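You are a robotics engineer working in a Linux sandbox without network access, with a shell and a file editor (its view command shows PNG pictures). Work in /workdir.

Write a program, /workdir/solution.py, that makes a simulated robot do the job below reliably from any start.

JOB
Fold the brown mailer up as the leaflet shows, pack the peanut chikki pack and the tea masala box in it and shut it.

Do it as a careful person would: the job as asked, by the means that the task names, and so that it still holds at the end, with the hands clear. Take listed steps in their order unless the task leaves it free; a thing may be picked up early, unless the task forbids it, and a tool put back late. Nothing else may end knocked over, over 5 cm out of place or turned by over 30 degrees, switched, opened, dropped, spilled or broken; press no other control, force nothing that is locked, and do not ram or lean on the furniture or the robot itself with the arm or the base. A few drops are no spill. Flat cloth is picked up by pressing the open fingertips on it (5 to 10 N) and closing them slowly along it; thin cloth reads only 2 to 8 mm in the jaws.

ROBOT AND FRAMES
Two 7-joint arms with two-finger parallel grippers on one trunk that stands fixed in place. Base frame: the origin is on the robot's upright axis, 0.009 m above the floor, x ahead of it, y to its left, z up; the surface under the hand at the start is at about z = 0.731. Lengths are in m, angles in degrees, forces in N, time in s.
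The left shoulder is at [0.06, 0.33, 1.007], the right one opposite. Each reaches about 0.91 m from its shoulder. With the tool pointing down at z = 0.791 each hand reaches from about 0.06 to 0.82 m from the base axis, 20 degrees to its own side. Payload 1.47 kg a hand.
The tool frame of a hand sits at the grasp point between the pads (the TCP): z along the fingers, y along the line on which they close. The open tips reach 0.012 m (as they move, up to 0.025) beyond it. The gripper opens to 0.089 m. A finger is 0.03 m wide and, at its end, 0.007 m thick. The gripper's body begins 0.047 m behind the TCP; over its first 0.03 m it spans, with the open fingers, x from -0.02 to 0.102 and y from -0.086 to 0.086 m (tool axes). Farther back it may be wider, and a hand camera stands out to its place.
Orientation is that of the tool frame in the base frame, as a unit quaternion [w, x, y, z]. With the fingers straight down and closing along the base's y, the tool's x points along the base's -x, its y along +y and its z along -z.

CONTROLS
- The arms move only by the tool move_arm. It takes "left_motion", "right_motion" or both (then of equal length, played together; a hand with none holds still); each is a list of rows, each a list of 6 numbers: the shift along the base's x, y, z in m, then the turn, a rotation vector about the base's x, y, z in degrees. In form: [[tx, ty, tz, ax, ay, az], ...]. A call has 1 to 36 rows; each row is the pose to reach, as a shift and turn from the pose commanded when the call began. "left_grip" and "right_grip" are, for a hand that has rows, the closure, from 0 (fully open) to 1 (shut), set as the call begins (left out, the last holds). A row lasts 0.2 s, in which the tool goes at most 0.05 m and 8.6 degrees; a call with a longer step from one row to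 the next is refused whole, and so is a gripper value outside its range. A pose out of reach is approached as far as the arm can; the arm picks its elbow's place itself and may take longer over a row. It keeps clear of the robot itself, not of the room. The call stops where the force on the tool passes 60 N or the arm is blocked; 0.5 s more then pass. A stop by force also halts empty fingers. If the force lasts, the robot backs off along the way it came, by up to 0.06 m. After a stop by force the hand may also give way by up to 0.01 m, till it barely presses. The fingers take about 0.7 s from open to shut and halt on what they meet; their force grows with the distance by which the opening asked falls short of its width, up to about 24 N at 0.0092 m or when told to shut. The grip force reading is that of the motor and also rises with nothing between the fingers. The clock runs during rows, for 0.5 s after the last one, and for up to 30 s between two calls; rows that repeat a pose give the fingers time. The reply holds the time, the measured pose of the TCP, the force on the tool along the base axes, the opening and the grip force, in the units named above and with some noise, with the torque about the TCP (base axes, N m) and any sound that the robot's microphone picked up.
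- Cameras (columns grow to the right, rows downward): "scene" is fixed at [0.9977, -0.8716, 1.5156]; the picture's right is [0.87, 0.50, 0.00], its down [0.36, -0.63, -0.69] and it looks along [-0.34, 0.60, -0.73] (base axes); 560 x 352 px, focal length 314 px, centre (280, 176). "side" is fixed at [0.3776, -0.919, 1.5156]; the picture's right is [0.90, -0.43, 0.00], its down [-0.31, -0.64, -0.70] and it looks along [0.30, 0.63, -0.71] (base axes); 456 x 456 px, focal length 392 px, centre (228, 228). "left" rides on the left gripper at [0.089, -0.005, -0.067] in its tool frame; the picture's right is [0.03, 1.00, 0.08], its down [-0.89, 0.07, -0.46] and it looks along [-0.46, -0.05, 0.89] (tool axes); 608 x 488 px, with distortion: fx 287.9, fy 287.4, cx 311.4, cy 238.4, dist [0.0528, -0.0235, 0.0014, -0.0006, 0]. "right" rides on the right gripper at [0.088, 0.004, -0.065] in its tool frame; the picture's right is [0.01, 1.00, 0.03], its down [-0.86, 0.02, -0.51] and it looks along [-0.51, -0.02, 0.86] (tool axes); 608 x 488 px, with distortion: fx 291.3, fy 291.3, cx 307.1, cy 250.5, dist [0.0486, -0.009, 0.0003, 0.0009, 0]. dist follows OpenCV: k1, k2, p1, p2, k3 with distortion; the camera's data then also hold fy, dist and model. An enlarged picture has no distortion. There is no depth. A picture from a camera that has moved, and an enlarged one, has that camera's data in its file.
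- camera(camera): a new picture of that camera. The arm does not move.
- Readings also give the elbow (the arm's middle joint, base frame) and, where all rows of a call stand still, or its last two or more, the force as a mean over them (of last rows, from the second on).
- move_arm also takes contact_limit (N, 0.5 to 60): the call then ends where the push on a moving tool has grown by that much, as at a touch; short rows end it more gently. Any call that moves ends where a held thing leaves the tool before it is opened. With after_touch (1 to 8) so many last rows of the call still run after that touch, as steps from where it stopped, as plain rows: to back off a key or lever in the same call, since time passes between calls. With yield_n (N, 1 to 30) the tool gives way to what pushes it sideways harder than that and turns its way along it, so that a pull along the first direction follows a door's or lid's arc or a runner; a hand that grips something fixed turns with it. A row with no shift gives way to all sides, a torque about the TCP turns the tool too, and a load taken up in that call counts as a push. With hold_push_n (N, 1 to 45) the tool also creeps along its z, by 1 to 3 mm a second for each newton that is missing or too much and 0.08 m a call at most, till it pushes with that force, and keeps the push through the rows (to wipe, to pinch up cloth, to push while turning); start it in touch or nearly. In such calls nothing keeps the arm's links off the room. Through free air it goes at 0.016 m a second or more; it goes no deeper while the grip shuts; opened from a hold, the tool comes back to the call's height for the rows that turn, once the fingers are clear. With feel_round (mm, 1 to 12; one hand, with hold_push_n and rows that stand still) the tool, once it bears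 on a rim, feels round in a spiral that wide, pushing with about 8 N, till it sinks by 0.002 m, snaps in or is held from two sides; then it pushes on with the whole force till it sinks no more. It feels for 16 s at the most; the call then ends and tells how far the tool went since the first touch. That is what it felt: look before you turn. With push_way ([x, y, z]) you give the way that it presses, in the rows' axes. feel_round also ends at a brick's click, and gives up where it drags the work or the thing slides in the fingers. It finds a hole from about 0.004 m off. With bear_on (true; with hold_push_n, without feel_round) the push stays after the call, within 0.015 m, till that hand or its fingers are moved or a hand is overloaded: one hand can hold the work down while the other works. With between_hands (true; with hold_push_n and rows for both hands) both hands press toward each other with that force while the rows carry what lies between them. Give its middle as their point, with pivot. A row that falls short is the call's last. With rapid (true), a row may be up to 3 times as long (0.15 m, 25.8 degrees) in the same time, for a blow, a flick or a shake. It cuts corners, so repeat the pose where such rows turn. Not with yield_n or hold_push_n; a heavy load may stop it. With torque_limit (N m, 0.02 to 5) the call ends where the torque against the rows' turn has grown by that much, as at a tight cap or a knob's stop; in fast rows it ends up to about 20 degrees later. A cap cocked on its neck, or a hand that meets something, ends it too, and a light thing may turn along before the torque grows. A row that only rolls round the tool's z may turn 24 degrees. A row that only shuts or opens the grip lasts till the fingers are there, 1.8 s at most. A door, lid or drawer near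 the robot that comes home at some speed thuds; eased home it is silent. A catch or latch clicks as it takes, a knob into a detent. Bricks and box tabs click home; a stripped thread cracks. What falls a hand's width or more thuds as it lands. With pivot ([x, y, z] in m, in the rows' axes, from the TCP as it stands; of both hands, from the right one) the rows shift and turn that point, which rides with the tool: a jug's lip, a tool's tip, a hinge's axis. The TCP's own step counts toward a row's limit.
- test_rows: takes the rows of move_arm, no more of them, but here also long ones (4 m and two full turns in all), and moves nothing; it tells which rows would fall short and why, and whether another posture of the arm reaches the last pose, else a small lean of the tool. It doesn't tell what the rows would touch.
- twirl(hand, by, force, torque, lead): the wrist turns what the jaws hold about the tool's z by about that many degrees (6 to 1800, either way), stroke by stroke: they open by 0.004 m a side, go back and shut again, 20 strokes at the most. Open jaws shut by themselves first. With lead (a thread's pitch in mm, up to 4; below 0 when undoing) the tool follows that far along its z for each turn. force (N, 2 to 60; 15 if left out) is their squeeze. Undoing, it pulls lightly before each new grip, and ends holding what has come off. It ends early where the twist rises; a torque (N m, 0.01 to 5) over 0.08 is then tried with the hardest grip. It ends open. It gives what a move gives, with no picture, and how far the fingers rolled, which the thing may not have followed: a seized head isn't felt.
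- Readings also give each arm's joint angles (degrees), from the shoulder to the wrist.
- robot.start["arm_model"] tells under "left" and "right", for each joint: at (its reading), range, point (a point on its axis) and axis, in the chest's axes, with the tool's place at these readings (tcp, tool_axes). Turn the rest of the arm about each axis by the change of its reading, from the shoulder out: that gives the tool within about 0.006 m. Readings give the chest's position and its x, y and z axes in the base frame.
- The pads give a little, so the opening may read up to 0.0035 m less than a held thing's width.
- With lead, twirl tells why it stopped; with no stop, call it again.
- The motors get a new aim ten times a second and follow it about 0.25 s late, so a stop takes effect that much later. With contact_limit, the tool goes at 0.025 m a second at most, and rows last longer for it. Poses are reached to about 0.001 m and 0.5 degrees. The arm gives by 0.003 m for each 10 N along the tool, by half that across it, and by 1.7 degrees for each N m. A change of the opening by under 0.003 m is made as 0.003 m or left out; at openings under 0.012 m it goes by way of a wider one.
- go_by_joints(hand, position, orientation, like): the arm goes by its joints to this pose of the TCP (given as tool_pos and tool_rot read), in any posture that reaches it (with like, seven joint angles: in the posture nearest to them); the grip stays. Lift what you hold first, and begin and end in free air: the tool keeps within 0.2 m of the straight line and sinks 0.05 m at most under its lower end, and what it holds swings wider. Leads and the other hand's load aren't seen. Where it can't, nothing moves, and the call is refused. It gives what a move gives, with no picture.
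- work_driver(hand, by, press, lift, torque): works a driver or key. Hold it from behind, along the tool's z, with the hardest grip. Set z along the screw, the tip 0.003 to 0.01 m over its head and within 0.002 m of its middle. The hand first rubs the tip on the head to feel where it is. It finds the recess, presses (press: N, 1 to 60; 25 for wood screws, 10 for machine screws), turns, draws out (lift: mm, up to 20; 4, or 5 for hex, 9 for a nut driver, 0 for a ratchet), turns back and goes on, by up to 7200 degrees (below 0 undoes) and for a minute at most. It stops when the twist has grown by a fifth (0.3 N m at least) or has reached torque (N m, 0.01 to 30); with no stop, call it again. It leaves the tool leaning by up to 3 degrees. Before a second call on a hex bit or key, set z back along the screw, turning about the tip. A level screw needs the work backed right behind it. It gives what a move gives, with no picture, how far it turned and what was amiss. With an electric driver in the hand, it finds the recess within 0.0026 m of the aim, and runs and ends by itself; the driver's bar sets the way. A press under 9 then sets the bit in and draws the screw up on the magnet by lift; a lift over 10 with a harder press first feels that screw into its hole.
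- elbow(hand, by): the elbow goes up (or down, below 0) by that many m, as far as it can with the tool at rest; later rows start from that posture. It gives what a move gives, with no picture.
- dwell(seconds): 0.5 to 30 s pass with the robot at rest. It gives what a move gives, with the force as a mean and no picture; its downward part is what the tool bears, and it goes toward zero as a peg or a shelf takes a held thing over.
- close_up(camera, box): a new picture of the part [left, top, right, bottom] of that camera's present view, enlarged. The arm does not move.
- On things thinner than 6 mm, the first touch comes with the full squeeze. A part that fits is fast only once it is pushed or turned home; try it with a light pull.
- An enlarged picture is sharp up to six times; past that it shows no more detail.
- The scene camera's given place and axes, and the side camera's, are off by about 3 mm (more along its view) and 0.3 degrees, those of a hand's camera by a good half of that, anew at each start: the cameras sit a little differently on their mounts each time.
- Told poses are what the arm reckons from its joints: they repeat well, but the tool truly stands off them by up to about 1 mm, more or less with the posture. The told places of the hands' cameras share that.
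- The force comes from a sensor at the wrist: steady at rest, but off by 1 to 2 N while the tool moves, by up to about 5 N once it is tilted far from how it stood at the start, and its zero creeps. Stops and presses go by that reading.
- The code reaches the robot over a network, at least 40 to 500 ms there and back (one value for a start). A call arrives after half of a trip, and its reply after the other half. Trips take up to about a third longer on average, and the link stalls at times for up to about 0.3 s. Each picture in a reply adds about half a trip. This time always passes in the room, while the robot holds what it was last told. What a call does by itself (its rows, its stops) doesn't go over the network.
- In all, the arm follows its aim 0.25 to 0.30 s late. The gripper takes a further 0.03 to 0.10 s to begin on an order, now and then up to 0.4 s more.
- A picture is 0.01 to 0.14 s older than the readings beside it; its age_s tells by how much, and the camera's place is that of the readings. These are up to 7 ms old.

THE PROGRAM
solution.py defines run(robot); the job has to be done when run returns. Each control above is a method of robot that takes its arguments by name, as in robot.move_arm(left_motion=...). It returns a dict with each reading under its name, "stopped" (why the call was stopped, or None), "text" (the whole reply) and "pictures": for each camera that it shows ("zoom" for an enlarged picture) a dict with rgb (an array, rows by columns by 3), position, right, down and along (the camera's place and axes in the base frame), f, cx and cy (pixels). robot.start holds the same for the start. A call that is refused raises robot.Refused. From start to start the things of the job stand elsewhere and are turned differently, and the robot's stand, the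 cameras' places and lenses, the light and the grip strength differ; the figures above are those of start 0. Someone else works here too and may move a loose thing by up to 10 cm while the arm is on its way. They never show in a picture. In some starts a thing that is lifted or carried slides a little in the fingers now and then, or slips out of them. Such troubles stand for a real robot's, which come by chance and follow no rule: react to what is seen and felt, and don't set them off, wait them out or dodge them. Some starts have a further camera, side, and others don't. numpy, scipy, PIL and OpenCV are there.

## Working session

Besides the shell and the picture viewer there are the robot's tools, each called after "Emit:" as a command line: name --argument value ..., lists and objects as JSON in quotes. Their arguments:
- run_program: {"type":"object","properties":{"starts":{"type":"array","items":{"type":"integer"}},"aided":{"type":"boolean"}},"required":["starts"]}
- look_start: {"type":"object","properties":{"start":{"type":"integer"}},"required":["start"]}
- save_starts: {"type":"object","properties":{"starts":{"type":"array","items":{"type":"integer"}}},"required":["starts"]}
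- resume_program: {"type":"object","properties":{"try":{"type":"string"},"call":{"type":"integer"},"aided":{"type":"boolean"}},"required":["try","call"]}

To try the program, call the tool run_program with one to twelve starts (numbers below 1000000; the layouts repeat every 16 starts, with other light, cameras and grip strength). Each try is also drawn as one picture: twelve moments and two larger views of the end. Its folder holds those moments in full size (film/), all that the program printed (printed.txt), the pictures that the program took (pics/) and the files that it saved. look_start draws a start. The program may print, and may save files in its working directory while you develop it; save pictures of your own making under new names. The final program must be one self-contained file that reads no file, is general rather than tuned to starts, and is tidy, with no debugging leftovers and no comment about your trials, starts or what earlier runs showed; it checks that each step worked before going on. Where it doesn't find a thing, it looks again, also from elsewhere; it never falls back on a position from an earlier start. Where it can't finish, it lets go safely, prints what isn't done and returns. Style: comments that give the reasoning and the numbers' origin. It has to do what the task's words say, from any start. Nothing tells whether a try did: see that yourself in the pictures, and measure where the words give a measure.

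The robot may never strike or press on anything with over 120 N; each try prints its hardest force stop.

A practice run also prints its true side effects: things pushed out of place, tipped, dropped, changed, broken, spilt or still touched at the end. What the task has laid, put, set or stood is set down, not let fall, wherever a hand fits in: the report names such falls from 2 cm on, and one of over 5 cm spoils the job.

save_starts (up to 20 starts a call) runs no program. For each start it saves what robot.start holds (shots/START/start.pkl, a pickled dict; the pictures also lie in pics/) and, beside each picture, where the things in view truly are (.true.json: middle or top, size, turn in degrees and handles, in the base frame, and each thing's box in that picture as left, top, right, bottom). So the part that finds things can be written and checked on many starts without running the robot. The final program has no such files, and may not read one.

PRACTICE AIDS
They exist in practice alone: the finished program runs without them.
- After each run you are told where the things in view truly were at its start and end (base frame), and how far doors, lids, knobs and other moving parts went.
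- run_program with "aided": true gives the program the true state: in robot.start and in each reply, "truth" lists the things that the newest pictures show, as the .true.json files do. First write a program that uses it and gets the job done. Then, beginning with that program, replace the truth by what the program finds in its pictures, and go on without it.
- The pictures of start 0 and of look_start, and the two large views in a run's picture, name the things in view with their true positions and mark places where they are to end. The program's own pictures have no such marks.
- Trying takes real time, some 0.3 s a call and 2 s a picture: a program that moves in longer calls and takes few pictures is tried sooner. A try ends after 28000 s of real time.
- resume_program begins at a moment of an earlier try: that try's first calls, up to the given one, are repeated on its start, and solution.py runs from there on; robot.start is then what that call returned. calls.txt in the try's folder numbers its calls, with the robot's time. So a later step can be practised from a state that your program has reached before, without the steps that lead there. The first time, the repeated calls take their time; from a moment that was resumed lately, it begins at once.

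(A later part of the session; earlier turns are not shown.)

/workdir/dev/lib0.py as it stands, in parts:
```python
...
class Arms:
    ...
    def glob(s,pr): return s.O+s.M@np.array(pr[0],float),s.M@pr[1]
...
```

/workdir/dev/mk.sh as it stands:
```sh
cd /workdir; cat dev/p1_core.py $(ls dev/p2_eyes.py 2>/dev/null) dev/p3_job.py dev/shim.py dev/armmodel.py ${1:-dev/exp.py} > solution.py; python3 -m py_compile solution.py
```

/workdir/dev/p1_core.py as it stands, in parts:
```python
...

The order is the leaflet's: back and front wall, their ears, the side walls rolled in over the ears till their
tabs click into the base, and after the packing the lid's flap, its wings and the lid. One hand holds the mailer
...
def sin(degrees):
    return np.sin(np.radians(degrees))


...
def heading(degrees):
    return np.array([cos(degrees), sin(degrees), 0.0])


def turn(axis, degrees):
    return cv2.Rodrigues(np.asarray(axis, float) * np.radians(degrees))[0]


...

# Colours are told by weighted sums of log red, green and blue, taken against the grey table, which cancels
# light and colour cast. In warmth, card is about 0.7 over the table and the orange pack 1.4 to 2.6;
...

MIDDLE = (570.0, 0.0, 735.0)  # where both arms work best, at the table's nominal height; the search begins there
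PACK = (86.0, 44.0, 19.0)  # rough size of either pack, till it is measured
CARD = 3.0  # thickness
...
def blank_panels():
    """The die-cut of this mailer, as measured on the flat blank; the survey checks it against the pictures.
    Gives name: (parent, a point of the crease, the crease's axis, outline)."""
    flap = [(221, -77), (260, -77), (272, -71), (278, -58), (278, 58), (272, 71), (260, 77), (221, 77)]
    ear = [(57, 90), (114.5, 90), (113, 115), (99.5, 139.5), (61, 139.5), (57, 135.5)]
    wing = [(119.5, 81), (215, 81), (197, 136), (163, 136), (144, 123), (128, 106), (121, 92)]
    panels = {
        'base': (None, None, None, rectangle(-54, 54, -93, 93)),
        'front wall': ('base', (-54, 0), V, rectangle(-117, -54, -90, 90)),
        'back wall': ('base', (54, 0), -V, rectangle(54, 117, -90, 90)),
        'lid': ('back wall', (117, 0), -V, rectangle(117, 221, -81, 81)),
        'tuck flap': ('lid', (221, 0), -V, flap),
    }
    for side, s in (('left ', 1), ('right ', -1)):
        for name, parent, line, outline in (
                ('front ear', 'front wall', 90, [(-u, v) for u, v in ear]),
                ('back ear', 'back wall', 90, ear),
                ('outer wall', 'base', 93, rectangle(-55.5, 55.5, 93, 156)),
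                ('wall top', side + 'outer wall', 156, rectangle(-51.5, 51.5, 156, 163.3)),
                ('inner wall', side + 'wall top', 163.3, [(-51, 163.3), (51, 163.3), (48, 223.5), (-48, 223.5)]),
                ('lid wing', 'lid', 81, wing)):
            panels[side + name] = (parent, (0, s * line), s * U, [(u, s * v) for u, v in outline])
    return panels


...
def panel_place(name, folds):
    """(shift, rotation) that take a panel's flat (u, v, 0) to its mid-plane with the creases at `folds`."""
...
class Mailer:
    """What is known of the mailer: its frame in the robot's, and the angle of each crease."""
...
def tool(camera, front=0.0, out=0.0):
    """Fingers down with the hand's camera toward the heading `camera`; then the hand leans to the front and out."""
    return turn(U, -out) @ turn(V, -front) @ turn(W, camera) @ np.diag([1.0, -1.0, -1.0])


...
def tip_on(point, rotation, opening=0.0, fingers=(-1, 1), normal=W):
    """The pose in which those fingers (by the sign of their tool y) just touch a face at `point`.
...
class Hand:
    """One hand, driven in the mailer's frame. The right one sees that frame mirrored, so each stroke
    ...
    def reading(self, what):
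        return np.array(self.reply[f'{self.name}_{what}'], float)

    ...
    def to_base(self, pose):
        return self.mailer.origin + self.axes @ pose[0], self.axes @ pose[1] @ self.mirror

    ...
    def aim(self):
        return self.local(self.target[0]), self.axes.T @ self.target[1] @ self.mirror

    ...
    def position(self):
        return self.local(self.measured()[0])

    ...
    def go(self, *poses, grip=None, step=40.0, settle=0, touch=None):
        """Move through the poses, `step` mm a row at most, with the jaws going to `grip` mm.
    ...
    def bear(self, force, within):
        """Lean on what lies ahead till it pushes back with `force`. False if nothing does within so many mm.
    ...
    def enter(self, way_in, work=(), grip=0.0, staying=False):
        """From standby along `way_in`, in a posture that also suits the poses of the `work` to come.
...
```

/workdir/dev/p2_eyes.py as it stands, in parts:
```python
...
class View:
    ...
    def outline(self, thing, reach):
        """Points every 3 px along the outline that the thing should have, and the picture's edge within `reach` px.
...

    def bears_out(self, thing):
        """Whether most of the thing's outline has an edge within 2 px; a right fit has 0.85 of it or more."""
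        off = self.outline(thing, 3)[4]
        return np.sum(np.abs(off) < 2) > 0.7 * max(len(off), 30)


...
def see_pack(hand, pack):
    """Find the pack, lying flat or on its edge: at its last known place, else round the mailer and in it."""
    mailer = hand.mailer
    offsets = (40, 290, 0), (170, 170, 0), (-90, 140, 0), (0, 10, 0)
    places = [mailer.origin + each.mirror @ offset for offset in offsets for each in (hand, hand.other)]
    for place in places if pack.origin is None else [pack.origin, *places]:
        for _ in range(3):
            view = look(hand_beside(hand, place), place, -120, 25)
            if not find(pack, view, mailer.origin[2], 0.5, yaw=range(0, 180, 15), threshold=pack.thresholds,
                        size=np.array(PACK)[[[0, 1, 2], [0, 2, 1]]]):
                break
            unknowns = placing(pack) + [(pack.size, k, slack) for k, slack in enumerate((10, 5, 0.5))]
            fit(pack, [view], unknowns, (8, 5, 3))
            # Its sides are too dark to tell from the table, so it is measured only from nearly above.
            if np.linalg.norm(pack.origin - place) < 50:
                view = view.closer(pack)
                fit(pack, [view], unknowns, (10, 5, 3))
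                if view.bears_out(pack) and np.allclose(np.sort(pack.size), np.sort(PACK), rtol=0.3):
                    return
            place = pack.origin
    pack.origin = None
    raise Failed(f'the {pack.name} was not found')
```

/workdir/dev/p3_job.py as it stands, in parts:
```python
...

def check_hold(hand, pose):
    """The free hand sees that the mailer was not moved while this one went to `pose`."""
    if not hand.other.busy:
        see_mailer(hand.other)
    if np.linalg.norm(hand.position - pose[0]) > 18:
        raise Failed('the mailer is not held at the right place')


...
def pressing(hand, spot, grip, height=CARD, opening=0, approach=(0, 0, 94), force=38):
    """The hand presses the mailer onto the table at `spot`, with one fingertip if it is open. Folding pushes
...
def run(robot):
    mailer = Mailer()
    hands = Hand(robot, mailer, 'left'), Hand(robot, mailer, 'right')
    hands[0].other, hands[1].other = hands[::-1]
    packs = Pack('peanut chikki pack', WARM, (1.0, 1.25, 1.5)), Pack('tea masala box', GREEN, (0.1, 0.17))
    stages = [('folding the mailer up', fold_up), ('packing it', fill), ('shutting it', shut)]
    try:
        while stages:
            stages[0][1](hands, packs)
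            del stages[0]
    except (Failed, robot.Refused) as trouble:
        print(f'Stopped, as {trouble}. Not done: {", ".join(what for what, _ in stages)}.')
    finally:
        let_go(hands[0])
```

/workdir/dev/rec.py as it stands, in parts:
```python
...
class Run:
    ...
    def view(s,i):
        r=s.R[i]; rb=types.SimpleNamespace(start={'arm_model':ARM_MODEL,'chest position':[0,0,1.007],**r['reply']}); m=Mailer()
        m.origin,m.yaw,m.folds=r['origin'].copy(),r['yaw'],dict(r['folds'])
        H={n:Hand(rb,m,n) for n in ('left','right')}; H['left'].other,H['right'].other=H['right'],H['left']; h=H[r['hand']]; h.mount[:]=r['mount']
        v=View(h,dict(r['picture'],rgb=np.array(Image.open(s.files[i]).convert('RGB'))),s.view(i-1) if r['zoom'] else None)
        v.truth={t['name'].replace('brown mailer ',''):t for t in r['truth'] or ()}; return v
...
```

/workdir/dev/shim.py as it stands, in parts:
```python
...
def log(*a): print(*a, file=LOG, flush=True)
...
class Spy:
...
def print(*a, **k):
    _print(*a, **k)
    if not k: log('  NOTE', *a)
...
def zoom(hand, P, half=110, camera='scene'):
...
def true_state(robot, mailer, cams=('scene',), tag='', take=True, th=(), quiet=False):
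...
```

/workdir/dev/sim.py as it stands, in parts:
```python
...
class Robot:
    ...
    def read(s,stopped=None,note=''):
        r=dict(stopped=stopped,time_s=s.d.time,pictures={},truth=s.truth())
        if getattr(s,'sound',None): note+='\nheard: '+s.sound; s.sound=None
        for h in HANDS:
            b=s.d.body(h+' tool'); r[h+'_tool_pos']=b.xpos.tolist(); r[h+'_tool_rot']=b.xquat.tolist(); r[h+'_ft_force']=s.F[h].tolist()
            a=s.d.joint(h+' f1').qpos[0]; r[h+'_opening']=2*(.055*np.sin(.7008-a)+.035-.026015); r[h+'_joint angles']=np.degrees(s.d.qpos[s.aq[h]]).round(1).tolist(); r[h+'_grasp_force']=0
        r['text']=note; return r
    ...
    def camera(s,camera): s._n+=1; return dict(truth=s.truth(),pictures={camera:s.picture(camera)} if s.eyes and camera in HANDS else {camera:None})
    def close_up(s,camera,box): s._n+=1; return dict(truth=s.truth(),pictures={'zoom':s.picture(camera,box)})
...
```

```bash
cd /workdir; python3 - <<'E'
p='/workdir/dev/p1_core.py'; s=open(p).read()
old=s[s.index("# Colours are told by"):s.index("MIDDLE = ")]
s=s.replace(old,'''# Colours are told by weighted sums of log red, green and blue, taken against the grey table, which cancels light
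# and colour cast. In warmth, card is about 0.7. In green, the tea box is 0.25 to 0.6 and card -0.2. Orange also
# weighs brightness, as card in deep shade is as warm as the chikki pack: card stays under 1.0, the pack over 1.2.
WARM, GREEN, ORANGE = np.array([(2.0, -1.0, -1.0), (-1.0, 1.0, 0.0), (2.4, -1.0, -1.0)])

''')
open(p,'w').write(s)
p='/workdir/dev/p3_job.py'; s=open(p).read()
s=s.replace("WARM, (1.0, 1.25, 1.5))","ORANGE, (1.0, 1.15, 1.3))"); open(p,'w').write(s)
p='/workdir/dev/p2_eyes.py'; s=open(p).read()
s=s.replace('''    def bears_out(self, thing):
        """Whether most of the thing's outline has an edge within 2 px; a right fit has 0.85 of it or more."""
        off = self.outline(thing, 3)[4]
        return np.sum(np.abs(off) < 2) > 0.7 * max(len(off), 30)''','''    def bears_out(self, thing, share=0.7):
        """Whether that share of the thing's outline has an edge within 2 px; a right fit has 0.8 of it or more."""
        off = self.outline(thing, 3)[4]
        return np.sum(np.abs(off) < 2) > share * max(len(off), 30)''')
s=s.replace("if view.bears_out(pack) and","if view.bears_out(pack, 0.6) and")
open(p,'w').write(s)
E
cat > dev/exp4.py <<'E'
def test(hand, push, resist, rows, panel='front wall', edge=(-117, 32), camera=90, dz=0.1):
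    out, opening = heading(camera + 90), 75.0
    grip = turn(heading(camera), -5.5) @ tool(camera)
    def edge_at(angle):
        shift, axes = panel_place(panel, {panel: angle})
        return shift + axes @ (*edge, 0.0), axes
    def at(outside, w):
        return tip_on((*edge, w) + outside * out, grip, opening, [-1])
    log('TEST', push, resist, rows, dz)
    if not hand.busy:
        hand.enter([at(-10, w) for w in (70, 35, 6)], (), grip=opening)
        hand.bear(3 * W, within=8); hand.table = hand.position[2] - at(-10, CARD)[0][2]; log('table', hand.table, hand.give())
    table = hand.table
    hand.go(at(-10, table + 5) if hand.position[2] < 30 else hand.aim, at(7, table + 5), at(7, table + 0.1 + dz), step=8)
    hand.go(at(-1, table + dz), step=3, settle=2)
    hand.bear(push * out, within=6)
    give = hand.give(); offset = hand.aim[0] + give @ hand.force - edge_at(0)[0]; log('est', hand.aim[0] + give @ hand.force, 'aim', hand.aim[0])
    for part in rows:
        arc = []
        for angle in part:
            point, axes = edge_at(angle)
            arc.append((point + offset - give @ axes @ (push * out - resist * min(1, angle / 10) * W), grip))
        hand.go(*arc, settle=2); hand.other.reply = hand.reply
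        log('   at', angle, 'along/perp', axes.T @ hand.force, 'holder', hand.other.force, hand.other.position)
    true_state(hand.robot, hand.mailer, take=False); zoom(hand, (-110, 32, 15), 40, 'side')
    hand.shift(20 * out, step=15)
def run(robot):
    robot = Spy(robot); robot.verbose = 2
    mailer = Mailer(); hands = Hand(robot, mailer, 'left'), Hand(robot, mailer, 'right'); hands[0].other, hands[1].other = hands[::-1]
    mailer.origin[:] = 568.4, -23.9, 746.6; mailer.yaw = -.5; mailer.folds.update({'back wall': 72, 'right lid wing': 3})
    hand = hands[1]; globals()['check_hold'] = lambda *a: None
    with pressing(hand.other, (22, -20), tool(90, 8, 40)):
        test(hand, 7.5, 2.1, [(2, 5, 10, 15)])
        test(hand, 7.5, 2.1, [(2,), (5,), (10,), (15,)])
        test(hand, 7.5, 3.3, [(2, 5, 10, 15)])
        test(hand, 10, 3.3, [(2, 5, 10, 15)])
        test(hand, 10, 3.3, [(2,), (5,), (10,), (15,), (20, 25), (30, 35), (40, 45), (50, 55)])
E
sh dev/mk.sh dev/exp4.py; sed -n 155,160p runs/041_start105/calls.txt
```

```text
155 335.1 s move_arm
156 335.3 s camera
157 336.0 s close_up
158 338.7 s go_by_joints
159 341.6 s move_arm
160 346.6 s move_arm
```

Emit:
resume_program --try "041_start105" --call 157 --aided true

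```text
start 105: the program ran to its end; ended at 434 s after 65 calls; force stops 0; side effects: none; picture: runs/042_start105/film.png
truly, at the start (base frame, m): brown mailer middle [0.563, -0.044, 0.748], turned -97.0 degrees; peanut chikki pack middle [0.698, -0.33, 0.756], turned -126.0 degrees; brown mailer inside top [0.567, -0.044, 0.75], turned -97.0 degrees; tea masala box middle [0.592, 0.289, 0.756], turned -89.0 degrees; brown mailer right inner wall middle [0.54, -0.237, 0.748], turned to 0.0 degrees (shut 90.0, open 0.0); brown mailer right wall top middle [0.544, -0.203, 0.748], turned to 0.0 degrees (shut 90.0, open 0.0); brown mailer right outer wall middle [0.548, -0.168, 0.748], turned to -0.0 degrees (shut 90.0, open 0.0); brown mailer right back ear middle [0.633, -0.167, 0.748], turned to 0.0 degrees (shut 90.0, open 0.0); brown mailer right front ear middle [0.466, -0.147, 0.748], turned to -0.0 degrees (shut 90.0, open 0.0); brown mailer right lid wing middle [0.719, -0.169, 0.748], turned to 0.0 degrees (shut 90.0, open 0.0); brown mailer back wall middle [0.648, -0.054, 0.748], turned to -0.0 degrees (shut 90.0, open 0.0); brown mailer front wall middle [0.479, -0.034, 0.748], turned to -0.0 degrees (shut 90.0, open 0.0); brown mailer lid middle [0.732, -0.064, 0.748], turned to -0.0 degrees (shut 90.0, open 0.0); brown mailer tuck flap middle [0.811, -0.074, 0.748], turned to -0.0 degrees (shut 90.0, open 0.0); brown mailer left back ear middle [0.66, 0.059, 0.748], turned to 0.0 degrees (shut 90.0, open 0.0); brown mailer left outer wall middle [0.578, 0.08, 0.748], turned to -0.0 degrees (shut 90.0, open 0.0)
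truly, at the end (base frame, m): brown mailer middle [0.57, -0.023, 0.748], turned -90.0 degrees; peanut chikki pack middle [0.659, -0.347, 0.756], turned -126.0 degrees; brown mailer inside top [0.574, -0.023, 0.75], turned -90.0 degrees; tea masala box middle [0.649, 0.27, 0.756], turned -88.0 degrees; brown mailer front wall middle [0.488, -0.023, 0.762], turned to 26.7 degrees (shut 90.0, open 0.0); brown mailer right front ear middle [0.489, -0.137, 0.762], turned to 0.0 degrees (shut 90.0, open 0.0); brown mailer right outer wall middle [0.57, -0.148, 0.748], turned to 0.0 degrees (shut 90.0, open 0.0); brown mailer back wall middle [0.634, -0.023, 0.778], turned to 71.6 degrees (shut 90.0, open 0.0); brown mailer right wall top middle [0.57, -0.183, 0.748], turned to -0.0 degrees (shut 90.0, open 0.0); brown mailer right back ear middle [0.633, -0.137, 0.777], turned to 0.0 degrees (shut 90.0, open 0.0); brown mailer left front ear middle [0.488, 0.09, 0.762], turned to 0.6 degrees (shut 90.0, open 0.0); brown mailer lid middle [0.661, -0.023, 0.857], turned to -1.2 degrees (shut 90.0, open 0.0); brown mailer right lid wing middle [0.661, -0.128, 0.858], turned to 0.9 degrees (shut 90.0, open 0.0); brown mailer left outer wall middle [0.569, 0.102, 0.748], turned to 0.1 degrees (shut 90.0, open 0.0); brown mailer right inner wall middle [0.57, -0.217, 0.748], turned to -0.0 degrees (shut 90.0, open 0.0); brown mailer left back ear middle [0.633, 0.091, 0.777], turned to 0.3 degrees (shut 90.0, open 0.0)
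truly, parts that move: brown mailer right inner wall turns from 90 (shut) to 0 (open) degrees: 0 at the start, 0 to 0 on the way, -0 at the end; brown mailer right wall top turns from 90 (shut) to 0 (open) degrees: 0 at the start, 0 to 0 on the way, -0 at the end; brown mailer right outer wall turns from 90 (shut) to 0 (open) degrees: -0 at the start, -0 to 0.4 on the way, 0 at the end; brown mailer right back ear turns from 90 (shut) to 0 (open) degrees: 0 at the start, 0 to 0.1 on the way, 0 at the end; brown mailer right front ear turns from 90 (shut) to 0 (open) degrees: -0 at the start, -0 to -0 on the way, 0 at the end; brown mailer right lid wing turns from 90 (shut) to 0 (open) degrees: 0 at the start, -21.1 to 56.2 on the way, 0.9 at the end; brown mailer back wall turns from 90 (shut) to 0 (open) degrees: -0 at the start, -0 to 131.1 on the way, 71.6 at the end; brown mailer front wall turns from 90 (shut) to 0 (open) degrees: -0 at the start, -0 to 56.6 on the way, 26.7 at the end
```

```bash
cd /workdir; cut -c1-150 runs/042_start105/log.txt | grep -v "^#.*enter\|pressing"
```

```text
#5  bear l [18.2 -4.2 31.5] F [ 0.5 -0.2  0.2] o0.0  
#6  bear l [18.4 -4.2 31. ] F [-0.3  0.3  3. ] o0.0  
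#7  bear l [17.8 -3.8 30.4] F [-2.6  2.  24.3] o0.0  
#8  bear l [17.6 -3.7 30.4] F [-0.9  0.3 27.3] o0.0  
TEST 7.5 2.1 [(2, 5, 10, 15)] 0.1
#12  bear r [-69.2  32.5  25.8] F [0.  0.6 0. ] o75.6  
#13  bear r [-69.6  33.9  24.2] F [0.2 0.1 0.5] o75.6  
#14  bear r [-69.4  33.9  23.9] F [0.6 0.5 2.9] o75.6  
table -0.23071872297152396 [[ 0.6  0.1  0.2]
 [ 0.1  0.7 -0.2]
 [ 0.2 -0.2  0.7]]
#15  test<run r [-85.7  31.9  21.9] F [0.1 0.4 0. ] o75.6  
#16  test<run r [-79.9  31.7  20.7] F [-3.2 -0.1  0.8] o76.0  
#17  bear r [-79.4  31.7  20.9] F [-6.6  0.2 -0.2] o76.8  
est [-78.9  31.7  20.7] aim [-74.8  32.1  22.4]
#18  test<run r [-76.8  32.4  36.3] F [-6.6 -0.1 -2. ] o76.4  
   at 15 along/perp [-5.9 -0.1 -3.6] holder [-0.5  0.1 28.3] [18.  -3.8 30.3]
  TRUTH  #19 bw=72 fw=14 | [569.  -23.6 746.6] -0.5
#22  test r [-92.5  32.3  39.4] F [ 0.1 -0.   0. ] o75.6  
TEST 7.5 2.1 [(2,), (5,), (10,), (15,)] 0.1
#23  test<run r [-85.1  31.5  21. ] F [-0.1  0.   0. ] o75.6  
#24  test<run r [-79.4  31.9  20.4] F [-3.1  0.2  0. ] o76.0  
#25  bear r [-79.   31.9  20.9] F [-5.9 -0.7 -0.1] o76.4  
#26  bear r [-78.7  31.8  20.4] F [-7.5 -0.  -0.5] o76.8  
est [-78.8  31.6  20.2] aim [-74.1  32.1  22.3]
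#27  test<run r [-78.6  32.   22.2] F [-7.3  0.3 -0.8] o76.8  
   at 2 along/perp [-7.3  0.3 -1.1] holder [-0.3 -0.  28.1] [18.1 -3.8 30.3]
#28  test<run r [-78.3  32.   25.5] F [-7.4  0.6 -0.8] o76.8  
   at 5 along/perp [-7.3  0.6 -1.4] holder [-0.2  0.1 28.1] [18.1 -3.8 30.3]
#29  test<run r [-77.7  31.9  30.7] F [-6.6 -0.5 -1.4] o76.8  
   at 10 along/perp [-6.3 -0.5 -2.5] holder [-0.1  0.1 28.1] [18.1 -3.8 30.3]
#30  test<run r [-76.6  32.1  35.4] F [-7.  -0.4 -2. ] o76.8  
   at 15 along/perp [-6.2 -0.4 -3.7] holder [ 0.1 -0.2 28. ] [18.3 -3.8 30.3]
  TRUTH  #31 bw=72 fw=14 | [569.2 -23.6 746.6] -0.4
#33  test r [-92.1  32.4  38.4] F [-0.1  0.1  0. ] o75.6  
TEST 7.5 3.3 [(2, 5, 10, 15)] 0.1
#34  test<run r [-85.9  32.4  21.2] F [0.2 0.2 0.4] o75.6  
#35  test<run r [-79.   32.7  20.7] F [-2.6  1.   0.2] o76.0  
#36  bear r [-78.5  32.7  20.6] F [-5.5 -0.1  0. ] o76.4  
#37  bear r [-78.5  32.6  20.9] F [-6.9  0.8 -0.2] o76.8  
est [-77.6  33.1  20.5] aim [-73.4  33.1  22.5]
#38  test<run r [-75.6  33.1  36.9] F [-7.7  0.2 -2.1] o76.8  
   at 15 along/perp [-6.9  0.2 -4. ] holder [ 0.7 -0.4 27.6] [18.6 -3.9 30.5]
  TRUTH  #39 bw=72 fw=15 | [569.7 -23.8 746.6] -0.2
#41  test r [-89.9  33.9  39.9] F [0.2 0.2 0.1] o75.6  
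TEST 10 3.3 [(2, 5, 10, 15)] 0.1
#42  test<run r [-85.8  32.3  21.2] F [ 0.3 -0.1 -0.3] o75.6  
#43  test<run r [-78.9  32.6  20.6] F [-2.6  0.5  0.3] o76.0  
#44  bear r [-77.7  32.6  21. ] F [-7.1  0.9  0. ] o76.8  
#45  bear r [-77.5  32.8  21. ] F [-9.1 -0.2  0.4] o77.2  
est [-77.   32.6  21.3] aim [-71.5  33.6  23.2]
#46  test<run r [-74.1  33.   37.3] F [-8.3  0.2 -1.3] o76.8  
   at 15 along/perp [-7.7  0.2 -3.4] holder [ 2.2 -0.7 27.2] [19.3 -3.7 30.4]
  TRUTH  #47 bw=72 fw=16 | [570.7 -23.9 746.6] 0.1
#49  test r [-88.3  33.5  41. ] F [-0.1  0.   0. ] o75.6  
TEST 10 3.3 [(2,), (5,), (10,), (15,), (20, 25), (30, 35), (40, 45), (50, 55)] 0.1
#50  test<run r [-85.1  31.7  21.3] F [0.1 0.2 0.3] o75.6  
#51  test<run r [-77.7  32.1  21.5] F [-1.5  0.9 -0.1] o75.6  
#52  bear r [-76.9  32.   21.7] F [-7.1 -0.7  0.5] o76.8  
#53  bear r [-76.7  32.   22.1] F [-8.5  0.2  0.4] o77.2  
est [-76.   32.2  21.9] aim [-71.   32.9  23.7]
#54  test<run r [-75.9  32.1  24.8] F [-10.1  -0.1  -0.2] o77.2  
   at 2 along/perp [-10.1  -0.1  -0.6] holder [ 2.6 -0.9 26.9] [19.4 -3.6 30.4]
#55  test<run r [-75.8  32.1  27.7] F [-9.6  0.9 -0.5] o77.2  
   at 5 along/perp [-9.5  0.9 -1.3] holder [ 2.6 -0.8 26.9] [19.5 -3.6 30.4]
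#56  test<run r [-74.6  32.1  33. ] F [-10.1   0.4  -0.9] o77.2  
   at 10 along/perp [-9.8  0.4 -2.6] holder [ 2.6 -0.8 27. ] [19.5 -3.6 30.4]
#57  test<run r [-73.5  32.   38.6] F [-9.2  0.4 -1.3] o77.2  
   at 15 along/perp [-8.5  0.4 -3.6] holder [ 2.7 -0.9 26.9] [19.5 -3.6 30.4]
#58  test<run r [-69.3  32.2  48.6] F [-8.4 -0.3 -0.1] o77.2  
   at 25 along/perp [-7.6 -0.3 -3.6] holder [ 2.8 -0.8 27. ] [19.5 -3.6 30.4]
#59  test<run r [-63.7  32.3  57.8] F [-7.5 -0.2  0.9] o77.2  
   at 35 along/perp [-6.7 -0.2 -3.6] holder [ 2.8 -0.9 26.9] [19.6 -3.6 30.4]
#60  test<run r [-56.2  32.1  65.5] F [-6.6 -0.5  1.7] o76.8  
   at 45 along/perp [-5.9 -0.5 -3.5] holder [ 2.8 -0.9 26.9] [19.6 -3.6 30.4]
#61  test<run r [-48.8  32.1  72. ] F [-5.1 -1.1  0.9] o76.4  
   at 55 along/perp [-3.7 -1.1 -3.7] holder [ 2.7 -0.9 27. ] [19.6 -3.6 30.4]
  TRUTH  #62 bw=72 fw=57 | [570.8 -23.7 746.6] 0.2
#64  test r [-65.9  34.1  70.7] F [ 0.2  0.4 -0.1] o75.6  
#65  let_up l [18.8 -3.5 31.2] F [ 0.4 -0.1  3.1] o0.0  
```

```bash
cd /workdir; ls runs/042_start105/pics/*.png; python3 - <<'E'
import glob,numpy as np
from PIL import Image
fs=sorted(glob.glob('/workdir/runs/042_start105/pics/*zoom*.png'))
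print(fs)
Image.fromarray(np.hstack([np.array(Image.open(f).convert('RGB')) for f in (fs[0],fs[3],fs[-1])])).save('/workdir/dev/a.png')
E
for r in 039_start18 039_start1 039_start20 039_start6 039_start7 039_start29; do echo $r; grep "prise<raise_front" runs/$r/log.txt | cut -c1-100; grep SEEN runs/$r/log.txt | sed -n 6,8p | cut -c1-120; done
```

```text
runs/042_start105/pics/192_zoom.png
runs/042_start105/pics/212_scene.png
runs/042_start105/pics/213_side.png
runs/042_start105/pics/214_zoom.png
runs/042_start105/pics/224_scene.png
runs/042_start105/pics/225_zoom.png
runs/042_start105/pics/232_scene.png
runs/042_start105/pics/233_zoom.png
runs/042_start105/pics/240_scene.png
runs/042_start105/pics/241_zoom.png
runs/042_start105/pics/255_scene.png
runs/042_start105/pics/256_zoom.png
['/workdir/runs/042_start105/pics/192_zoom.png', '/workdir/runs/042_start105/pics/214_zoom.png', '/workdir/runs/042_start105/pics/225_zoom.png', '/workdir/runs/042_start105/pics/233_zoom.png', '/workdir/runs/042_start105/pics/241_zoom.png', '/workdir/runs/042_start105/pics/256_zoom.png']
039_start18
#173  prise<raise_front_wall l [-85.8  32.2  19.9] F [-0.   0.2  0.5] o74.9  
#176  prise<raise_front_wall l [-80.2  32.   19.1] F [-3.1  0.   0.7] o75.5  
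#183  prise<raise_front_wall l [-41.9  34.3  71.8] F [0.1 0.2 0.2] o74.9  
#221  prise<raise_front_wall l [-85.1  32.   18.8] F [0.  0.  0.2] o74.9  
#223  prise<raise_front_wall l [-80.2  32.4  17.9] F [-3.2  1.2  0.4] o75.5  
#229  prise<raise_front_wall l [-46.4  33.3  70.6] F [-6.6 -0.4  3.3] o76.5  
  SEEN #127 bw=62 lbe=2 llw=27 | [557.7 101.4 751.4] -2.0 err [-0.1  0.9  1.9] 0.2 
  SEEN #140 bw=62 lbe=3(+3) llw=28 | [557.7 102.  751.4] -1.9 err [-0.1  1.2  1.9] 0.1 
  SEEN #155 bw=70 lbe=2 llw=4 | [557.  100.2 751.4] -2.9 err [0.1 1.2 1.9] -0.1 
039_start1
#186  prise<raise_front_wall r [-85.7  32.1  21.1] F [-0.  -0.1  0.9] o75.2  
#188  prise<raise_front_wall r [-85.3  32.   20.5] F [-4.4  0.6  4.6] o76.0  
#224  prise<raise_front_wall r [-85.4  32.   21.1] F [-0.3  0.1 -0.1] o74.8  
#226  prise<raise_front_wall r [-84.2  31.5  18.4] F [-9.   2.3 -0.2] o76.9  
#227  prise<raise_front_wall r [-53.9  34.2  68. ] F [-0.2  0.4 -0.2] o74.8  
#263  prise<raise_front_wall r [-84.6  32.4  21. ] F [-0.2 -0.4  0.6] o74.8  
#265  prise<raise_front_wall r [-80.3  31.8  20.4] F [-3.3 -0.2  1.1] o75.6  
#268  prise<raise_front_wall r [-51.8  32.3  71.4] F [-7.   0.6  4.1] o76.4  
  SEEN #106  | [594.  -35.  741.6] -20.5 err [-0.4 -0.   0.2] -0.0 
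  SEEN #142 bw=62 rbe=2 rlw=28 | [585.1 -19.6 741.6] -3.2 err [ 0.2 -0.7  0.2] 0.0 
  SEEN #153 bw=62 rbe=2 rlw=28 | [585.2 -19.7 741.6] -3.2 err [ 0.1 -0.4  0.2] -0.0 
039_start20
#150  prise<raise_front_wall r [-84.9  32.1  21. ] F [ 0.4 -0.   0. ] o74.9  
#152  prise<raise_front_wall r [-80.   31.8  20. ] F [-3.4  0.9  0.4] o75.7  
#157  prise<raise_front_wall r [-47.2  33.5  71.4] F [-6.6 -1.1  2.8] o76.4  
  SEEN #119 bw=62 rbe=2 rlw=28 | [594.8 -57.5 731.6] -3.8 err [-0.3 -1.3  0.2] 0.2 
  SEEN #134 bw=72 rbe=2 rlw=3 | [595.3 -56.2 731.6] -3.1 err [-0.6 -1.3  0.2] 0.2 
  SEEN #143 bw=72 rbe=2 rlw=3 | [595.8 -56.4 731.6] -3.0 err [-0.2 -0.5  0.2] 0.2 
039_start6
#168  prise<raise_front_wall l [-85.4  31.9  21.8] F [ 0.   0.  -0.5] o74.8  
#170  prise<raise_front_wall l [-80.7  31.6  20.5] F [-3.  -0.9 -0.8] o75.6  
#175  prise<raise_front_wall l [-48.   32.   72.1] F [-6.7 -0.6  4. ] o76.7  
  SEEN #125 bw=62 lbe=2 llw=28 | [575.6   6.  731.7] 0.9 err [0.5 1.9 0.2] -0.2 
  SEEN #136 bw=62 lbe=2 llw=28 | [575.2   6.5 731.7] 0.8 err [0.6 2.2 0.2] -0.1 
  SEEN #151 bw=72 lbe=2 llw=5(+4) | [575.2   5.5 731.7] -0.3 err [0.2 2.4 0.2] -0.3 
039_start7
#164  prise<raise_front_wall r [-85.5  32.3  21. ] F [0.  0.  0.4] o74.9  
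#166  prise<raise_front_wall r [-79.9  32.4  20.4] F [-2.5  0.9 -0.3] o75.1  
#171  prise<raise_front_wall r [-47.8  34.   71.3] F [-6.4 -0.1  3. ] o76.1  
  SEEN #121 bw=62 rlw=27 | [587.5 -48.6 745.4] -14.8 err [-0.1 -1.5 -0. ] 0.1 
  SEEN #132 bw=62 rbe=2 rlw=27 | [587.7 -48.7 745.4] -14.8 err [-0.  -1.6 -0. ] 0.2 
  SEEN #147 bw=71 rbe=2 rlw=3 | [587.8 -48.  745.4] -13.8 err [-0.3 -1.5 -0. ] 0.1 
039_start29
#139  prise<raise_front_wall l [-86.   31.9  20.5] F [0.  0.2 0.2] o74.8  
#141  prise<raise_front_wall l [-81.3  31.6  19.6] F [-3.3  0.3  0.6] o75.6  
#144  prise<raise_front_wall l [-52.9  31.6  70.5] F [-7.5  0.1  4.7] o76.7  
  SEEN #122 bw=71 lbe=2 llw=4 | [585.4 -59.2 738.4] 2.2 err [1.3 0.4 1. ] 0.3 
  SEEN #132 bw=71 lbe=2 llw=4 | [585.6 -58.9 738.4] 2.2 err [1.6 0.3 1. ] 0.4 
  SEEN #163 bw=69 fw=76 lbe=2 llw=4(+3) | [585.7 -58.4 738.4] 0.8 err [0.9 0.5 1. ] 0.4 Traceback (most recent call last):
  File "<stdin>", line 5, in <module>
    return _nx.concatenate(arrs, 1, dtype=dtype, casting=casting)
           ~~~~~~~~~~~~~~~^^^^^^^^^^^^^^^^^^^^^^^^^^^^^^^^^^^^^^^
ValueError: all the input array dimensions except for the concatenation axis must match exactly, but along dimension 0, the array at index 0 has size 486 and the array at index 1 has size 456
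```

```bash
cd /workdir; python3 - <<'E'
import glob,numpy as np
from PIL import Image
fs=sorted(glob.glob('/workdir/runs/042_start105/pics/*zoom*.png'))
Image.fromarray(np.hstack([np.array(Image.open(f).convert('RGB'))[:456] for f in (fs[0],fs[1],fs[-1])])).save('/workdir/dev/a.png')
E
```

```text
(no output)
```

View /workdir/dev/a.png

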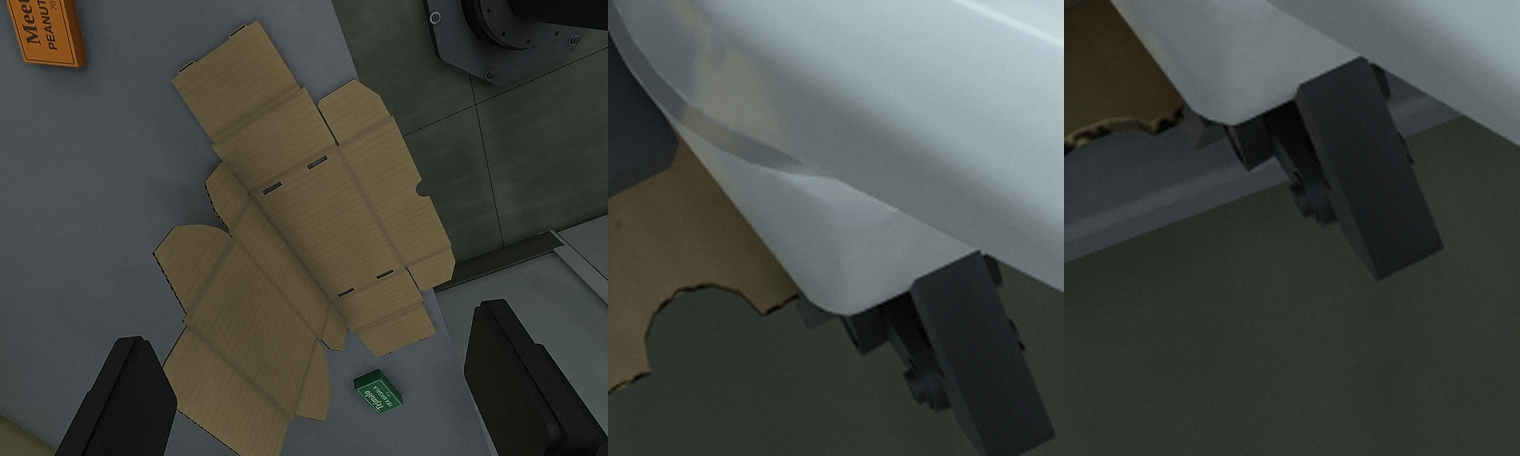

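```bash
cd /workdir; cp dev/exp4.py dev/exp5.py; python3 - <<'E'
p='/workdir/dev/exp5.py'; s=open(p).read()
s=s.replace("true_state(hand.robot, hand.mailer, take=False); zoom(hand, (-110, 32, 15), 40, 'side')","pass")
a=s.index("    with pressing(hand.other")
s=s[:a]+'''    out = heading(180); grip = hand.aim[1]; panel = 'front wall'; edge = (-117, 32)
    hand.zero = hand.reading('ft_force') - hand.axes @ (-7, 0, 0); log('raw', hand.reading('ft_force'), hand.position)
    def edge_at(angle):
        shift, axes = panel_place(panel, {panel: angle})
        return shift + axes @ (*edge, 0.0), axes
    give = hand.give(); offset = hand.aim[0] + give @ hand.force - edge_at(0)[0]
    pic = robot.camera(camera='right')['pictures']['right']
    d = hand.to_base((edge_at(0)[0], grip))[0] / 1000 - pic['position']; w = d @ pic['along']
    c = np.array([pic['cx'] + pic['f'] * (d @ pic['right']) / w, pic['cy'] + pic['f'] * (d @ pic['down']) / w]).astype(int).tolist()
    def snap():
        r = robot.close_up(camera='right', box=[c[0] - 50, c[1] - 40, c[0] + 50, c[1] + 40]); log([(t['name'], t['now']) for t in r['truth'] if 'front wall' in t['name']])
    snap()
    for part in [(2, 5), (10, 15), (20,), (25,), (30,), (35, 40)]:
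        arc = []
        for angle in part:
            point, axes = edge_at(angle)
            arc.append((point + offset - give @ axes @ (7.5 * out - 2.1 * min(1, angle / 10) * W), grip))
        hand.go(*arc, settle=2)
        log('   at', angle, 'along/perp', axes.T @ hand.force); snap()
    hand.shift(20 * out, step=15, settle=3)
'''
open(p,'w').write(s)
E
sh dev/mk.sh dev/exp5.py
```

```text
(no output)
```

Emit:
resume_program --try "041_start105" --call 175 --aided true

```text
start 105: the program ran to its end; ended at 385 s after 15 calls; force stops 0; side effects: parcel is still touched; picture: runs/043_start105/film.png
truly, at the start (base frame, m): brown mailer middle [0.563, -0.044, 0.748], turned -97.0 degrees; peanut chikki pack middle [0.698, -0.33, 0.756], turned -126.0 degrees; brown mailer inside top [0.567, -0.044, 0.75], turned -97.0 degrees; tea masala box middle [0.592, 0.289, 0.756], turned -89.0 degrees; brown mailer right inner wall middle [0.54, -0.237, 0.748], turned to 0.0 degrees (shut 90.0, open 0.0); brown mailer right wall top middle [0.544, -0.203, 0.748], turned to 0.0 degrees (shut 90.0, open 0.0); brown mailer right outer wall middle [0.548, -0.168, 0.748], turned to -0.0 degrees (shut 90.0, open 0.0); brown mailer right back ear middle [0.633, -0.167, 0.748], turned to 0.0 degrees (shut 90.0, open 0.0); brown mailer right front ear middle [0.466, -0.147, 0.748], turned to -0.0 degrees (shut 90.0, open 0.0); brown mailer right lid wing middle [0.719, -0.169, 0.748], turned to 0.0 degrees (shut 90.0, open 0.0); brown mailer back wall middle [0.648, -0.054, 0.748], turned to -0.0 degrees (shut 90.0, open 0.0); brown mailer front wall middle [0.479, -0.034, 0.748], turned to -0.0 degrees (shut 90.0, open 0.0); brown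 mailer lid middle [0.732, -0.064, 0.748], turned to -0.0 degrees (shut 90.0, open 0.0); brown mailer tuck flap middle [0.811, -0.074, 0.748], turned to -0.0 degrees (shut 90.0, open 0.0); brown mailer left back ear middle [0.66, 0.059, 0.748], turned to 0.0 degrees (shut 90.0, open 0.0); brown mailer left outer wall middle [0.578, 0.08, 0.748], turned to -0.0 degrees (shut 90.0, open 0.0)
truly, at the end (base frame, m): brown mailer middle [0.57, -0.024, 0.748], turned -90.0 degrees; peanut chikki pack middle [0.659, -0.347, 0.756], turned -126.0 degrees; brown mailer inside top [0.574, -0.024, 0.75], turned -90.0 degrees; tea masala box middle [0.649, 0.27, 0.756], turned -88.0 degrees; brown mailer back wall middle [0.633, -0.024, 0.778], turned to 71.8 degrees (shut 90.0, open 0.0); brown mailer front wall middle [0.484, -0.023, 0.748], turned to 0.1 degrees (shut 90.0, open 0.0); brown mailer right front ear middle [0.485, -0.137, 0.748], turned to 0.0 degrees (shut 90.0, open 0.0); brown mailer lid middle [0.661, -0.024, 0.857], turned to -1.3 degrees (shut 90.0, open 0.0); brown mailer right back ear middle [0.632, -0.138, 0.777], turned to 0.0 degrees (shut 90.0, open 0.0); brown mailer right outer wall middle [0.569, -0.149, 0.748], turned to 0.0 degrees (shut 90.0, open 0.0); brown mailer left back ear middle [0.633, 0.09, 0.777], turned to 0.3 degrees (shut 90.0, open 0.0); brown mailer left outer wall middle [0.57, 0.101, 0.748], turned to 0.1 degrees (shut 90.0, open 0.0); brown mailer right lid wing middle [0.66, -0.129, 0.858], turned to 0.9 degrees (shut 90.0, open 0.0); brown mailer left lid wing middle [0.661, 0.081, 0.858], turned to 0.6 degrees (shut 90.0, open 0.0); brown mailer left front ear middle [0.486, 0.09, 0.748], turned to 0.6 degrees (shut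 90.0, open 0.0); brown mailer right wall top middle [0.569, -0.183, 0.748], turned to -0.0 degrees (shut 90.0, open 0.0)
truly, parts that move: brown mailer right inner wall turns from 90 (shut) to 0 (open) degrees: 0 at the start, 0 to 0 on the way, 0 at the end; brown mailer right wall top turns from 90 (shut) to 0 (open) degrees: 0 at the start, 0 to 0 on the way, -0 at the end; brown mailer right outer wall turns from 90 (shut) to 0 (open) degrees: -0 at the start, -0 to 0.1 on the way, 0 at the end; brown mailer right back ear turns from 90 (shut) to 0 (open) degrees: 0 at the start, 0 to 0 on the way, 0 at the end; brown mailer right front ear turns from 90 (shut) to 0 (open) degrees: -0 at the start, -0 to -0 on the way, 0 at the end; brown mailer right lid wing turns from 90 (shut) to 0 (open) degrees: 0 at the start, 0 to 0.9 on the way, 0.9 at the end; brown mailer back wall turns from 90 (shut) to 0 (open) degrees: -0 at the start, -0 to 72.1 on the way, 71.8 at the end; brown mailer front wall turns from 90 (shut) to 0 (open) degrees: -0 at the start, -0 to 12.8 on the way, 0.1 at the end
```

```bash
cd /workdir; cut -c1-150 runs/043_start105/log.txt; python3 - <<'E'
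import glob,numpy as np
from PIL import Image
fs=sorted(glob.glob('/workdir/runs/043_start105/pics/*zoom*.png'))
ims=[(np.array(Image.open(f).convert('RGB').resize((456,366)))/255.)**.6*255 for f in fs]
while len(ims)%4: ims.append(ims[0]*0)
Image.fromarray(np.vstack([np.hstack(ims[k:k+4]) for k in range(0,len(ims),4)]).astype(np.uint8)).save('/workdir/dev/a.png')
E
```

```text
raw [-5.7 -0.5 -0.5] [-79.   32.5  19.3]
[('brown mailer front wall', 0.1)]
#4  run<<module> r [-78.5  32.9  25.1] F [-7.2 -0.5 -0.8] o76.4  
   at 5 along/perp [-7.1 -0.5 -1.4]
[('brown mailer front wall', 5.5)]
#6  run<<module> r [-76.2  33.2  34.9] F [-7.5 -0.2 -1.6] o76.4  
   at 15 along/perp [-6.8 -0.2 -3.5]
[('brown mailer front wall', 12.8)]
#8  run<<module> r [-70.7  33.1  43.2] F [-1.2 -0.5  0.2] o75.6  
   at 20 along/perp [-1.2 -0.5 -0.2]
[('brown mailer front wall', 0.1)]
#10  run<<module> r [-68.9  32.9  47.5] F [-1.  -0.3  0.7] o75.6  
   at 25 along/perp [-1.2 -0.3  0.2]
[('brown mailer front wall', 0.1)]
#12  run<<module> r [-66.7  33.5  52.2] F [-1.1 -0.4  0.2] o75.6  
   at 30 along/perp [-1.1 -0.4 -0.4]
[('brown mailer front wall', 0.1)]
#14  run<<module> r [-61.2  33.2  59.8] F [-1.3 -0.1  0.4] o75.6  
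   at 40 along/perp [-1.3 -0.1 -0.5]
[('brown mailer front wall', 0.1)]
#16  run r [-81.3  32.9  59.6] F [-1.1 -0.4  0.3] o75.6  
```

View /workdir/dev/a.png

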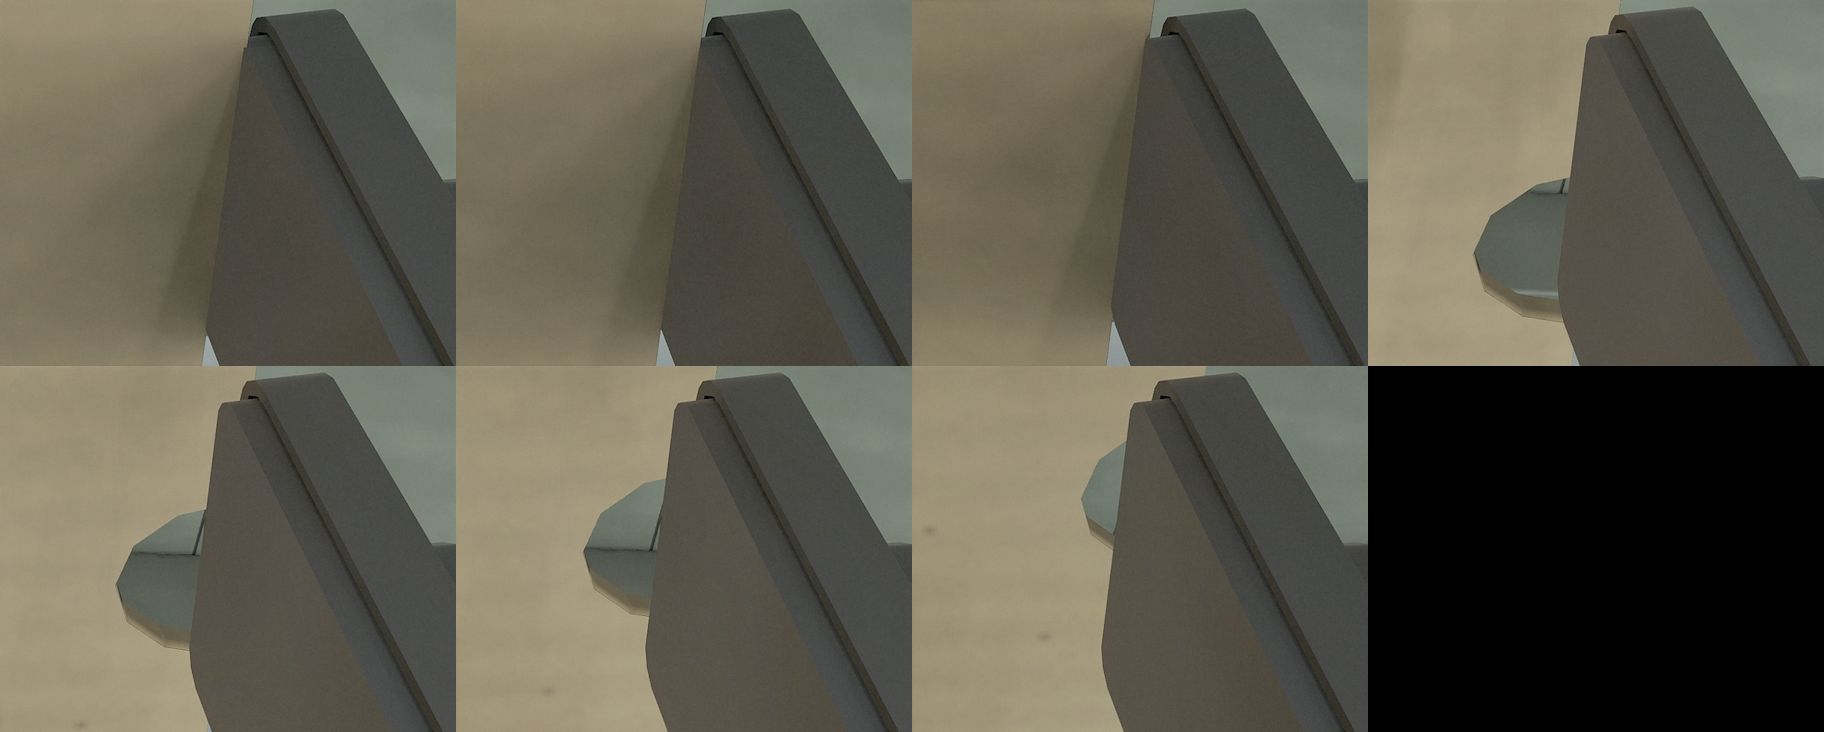

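```bash
cd /workdir; python3 - <<'E'
p='/workdir/dev/exp4.py'; s=open(p).read()
s=s.replace("true_state(hand.robot, hand.mailer, take=False); zoom(hand, (-110, 32, 15), 40, 'side')","""th = true_state(hand.robot, hand.mailer, quiet=True); fw = th['front wall']['now'] if 'front wall' in th else -1
    log('RESULT push %.1f dz %.1f tilt %.1f z0 %.1f fw %.1f slip %.1f' % (push, dz, tilt, z0, fw, hand.position[2] - z0 - 63 * sin(fw)), axes.T @ hand.force)""")
s=s.replace("dz=0.1):","dz=0.1, tilt=5.5):").replace("-5.5) @ tool(camera)","-tilt) @ tool(camera)")
s=s.replace("    for part in rows:","    z0 = hand.position[2]\n    for part in rows:")
a=s.index("        test(hand, 7.5, 2.1, [(2, 5, 10, 15)])")
s=s[:a]+'''        for dz in (-1.5, 0, -3, -.7, .7, 1.4, -1.5, 0):
            test(hand, 7.5, 2.1, [(2, 5, 10, 15, 19)], dz=dz)
    with pressing(hand.other, (22, -20), tool(90, 8, 40)):
        for dz in (-1.5, 0, -3, -.7, .7, 1.4):
            test(hand, 9, 3.6, [(2, 5, 10, 15, 18)], dz=dz)
'''
open(p,'w').write(s)
E
sh dev/mk.sh dev/exp4.py
```

```text
(no output)
```

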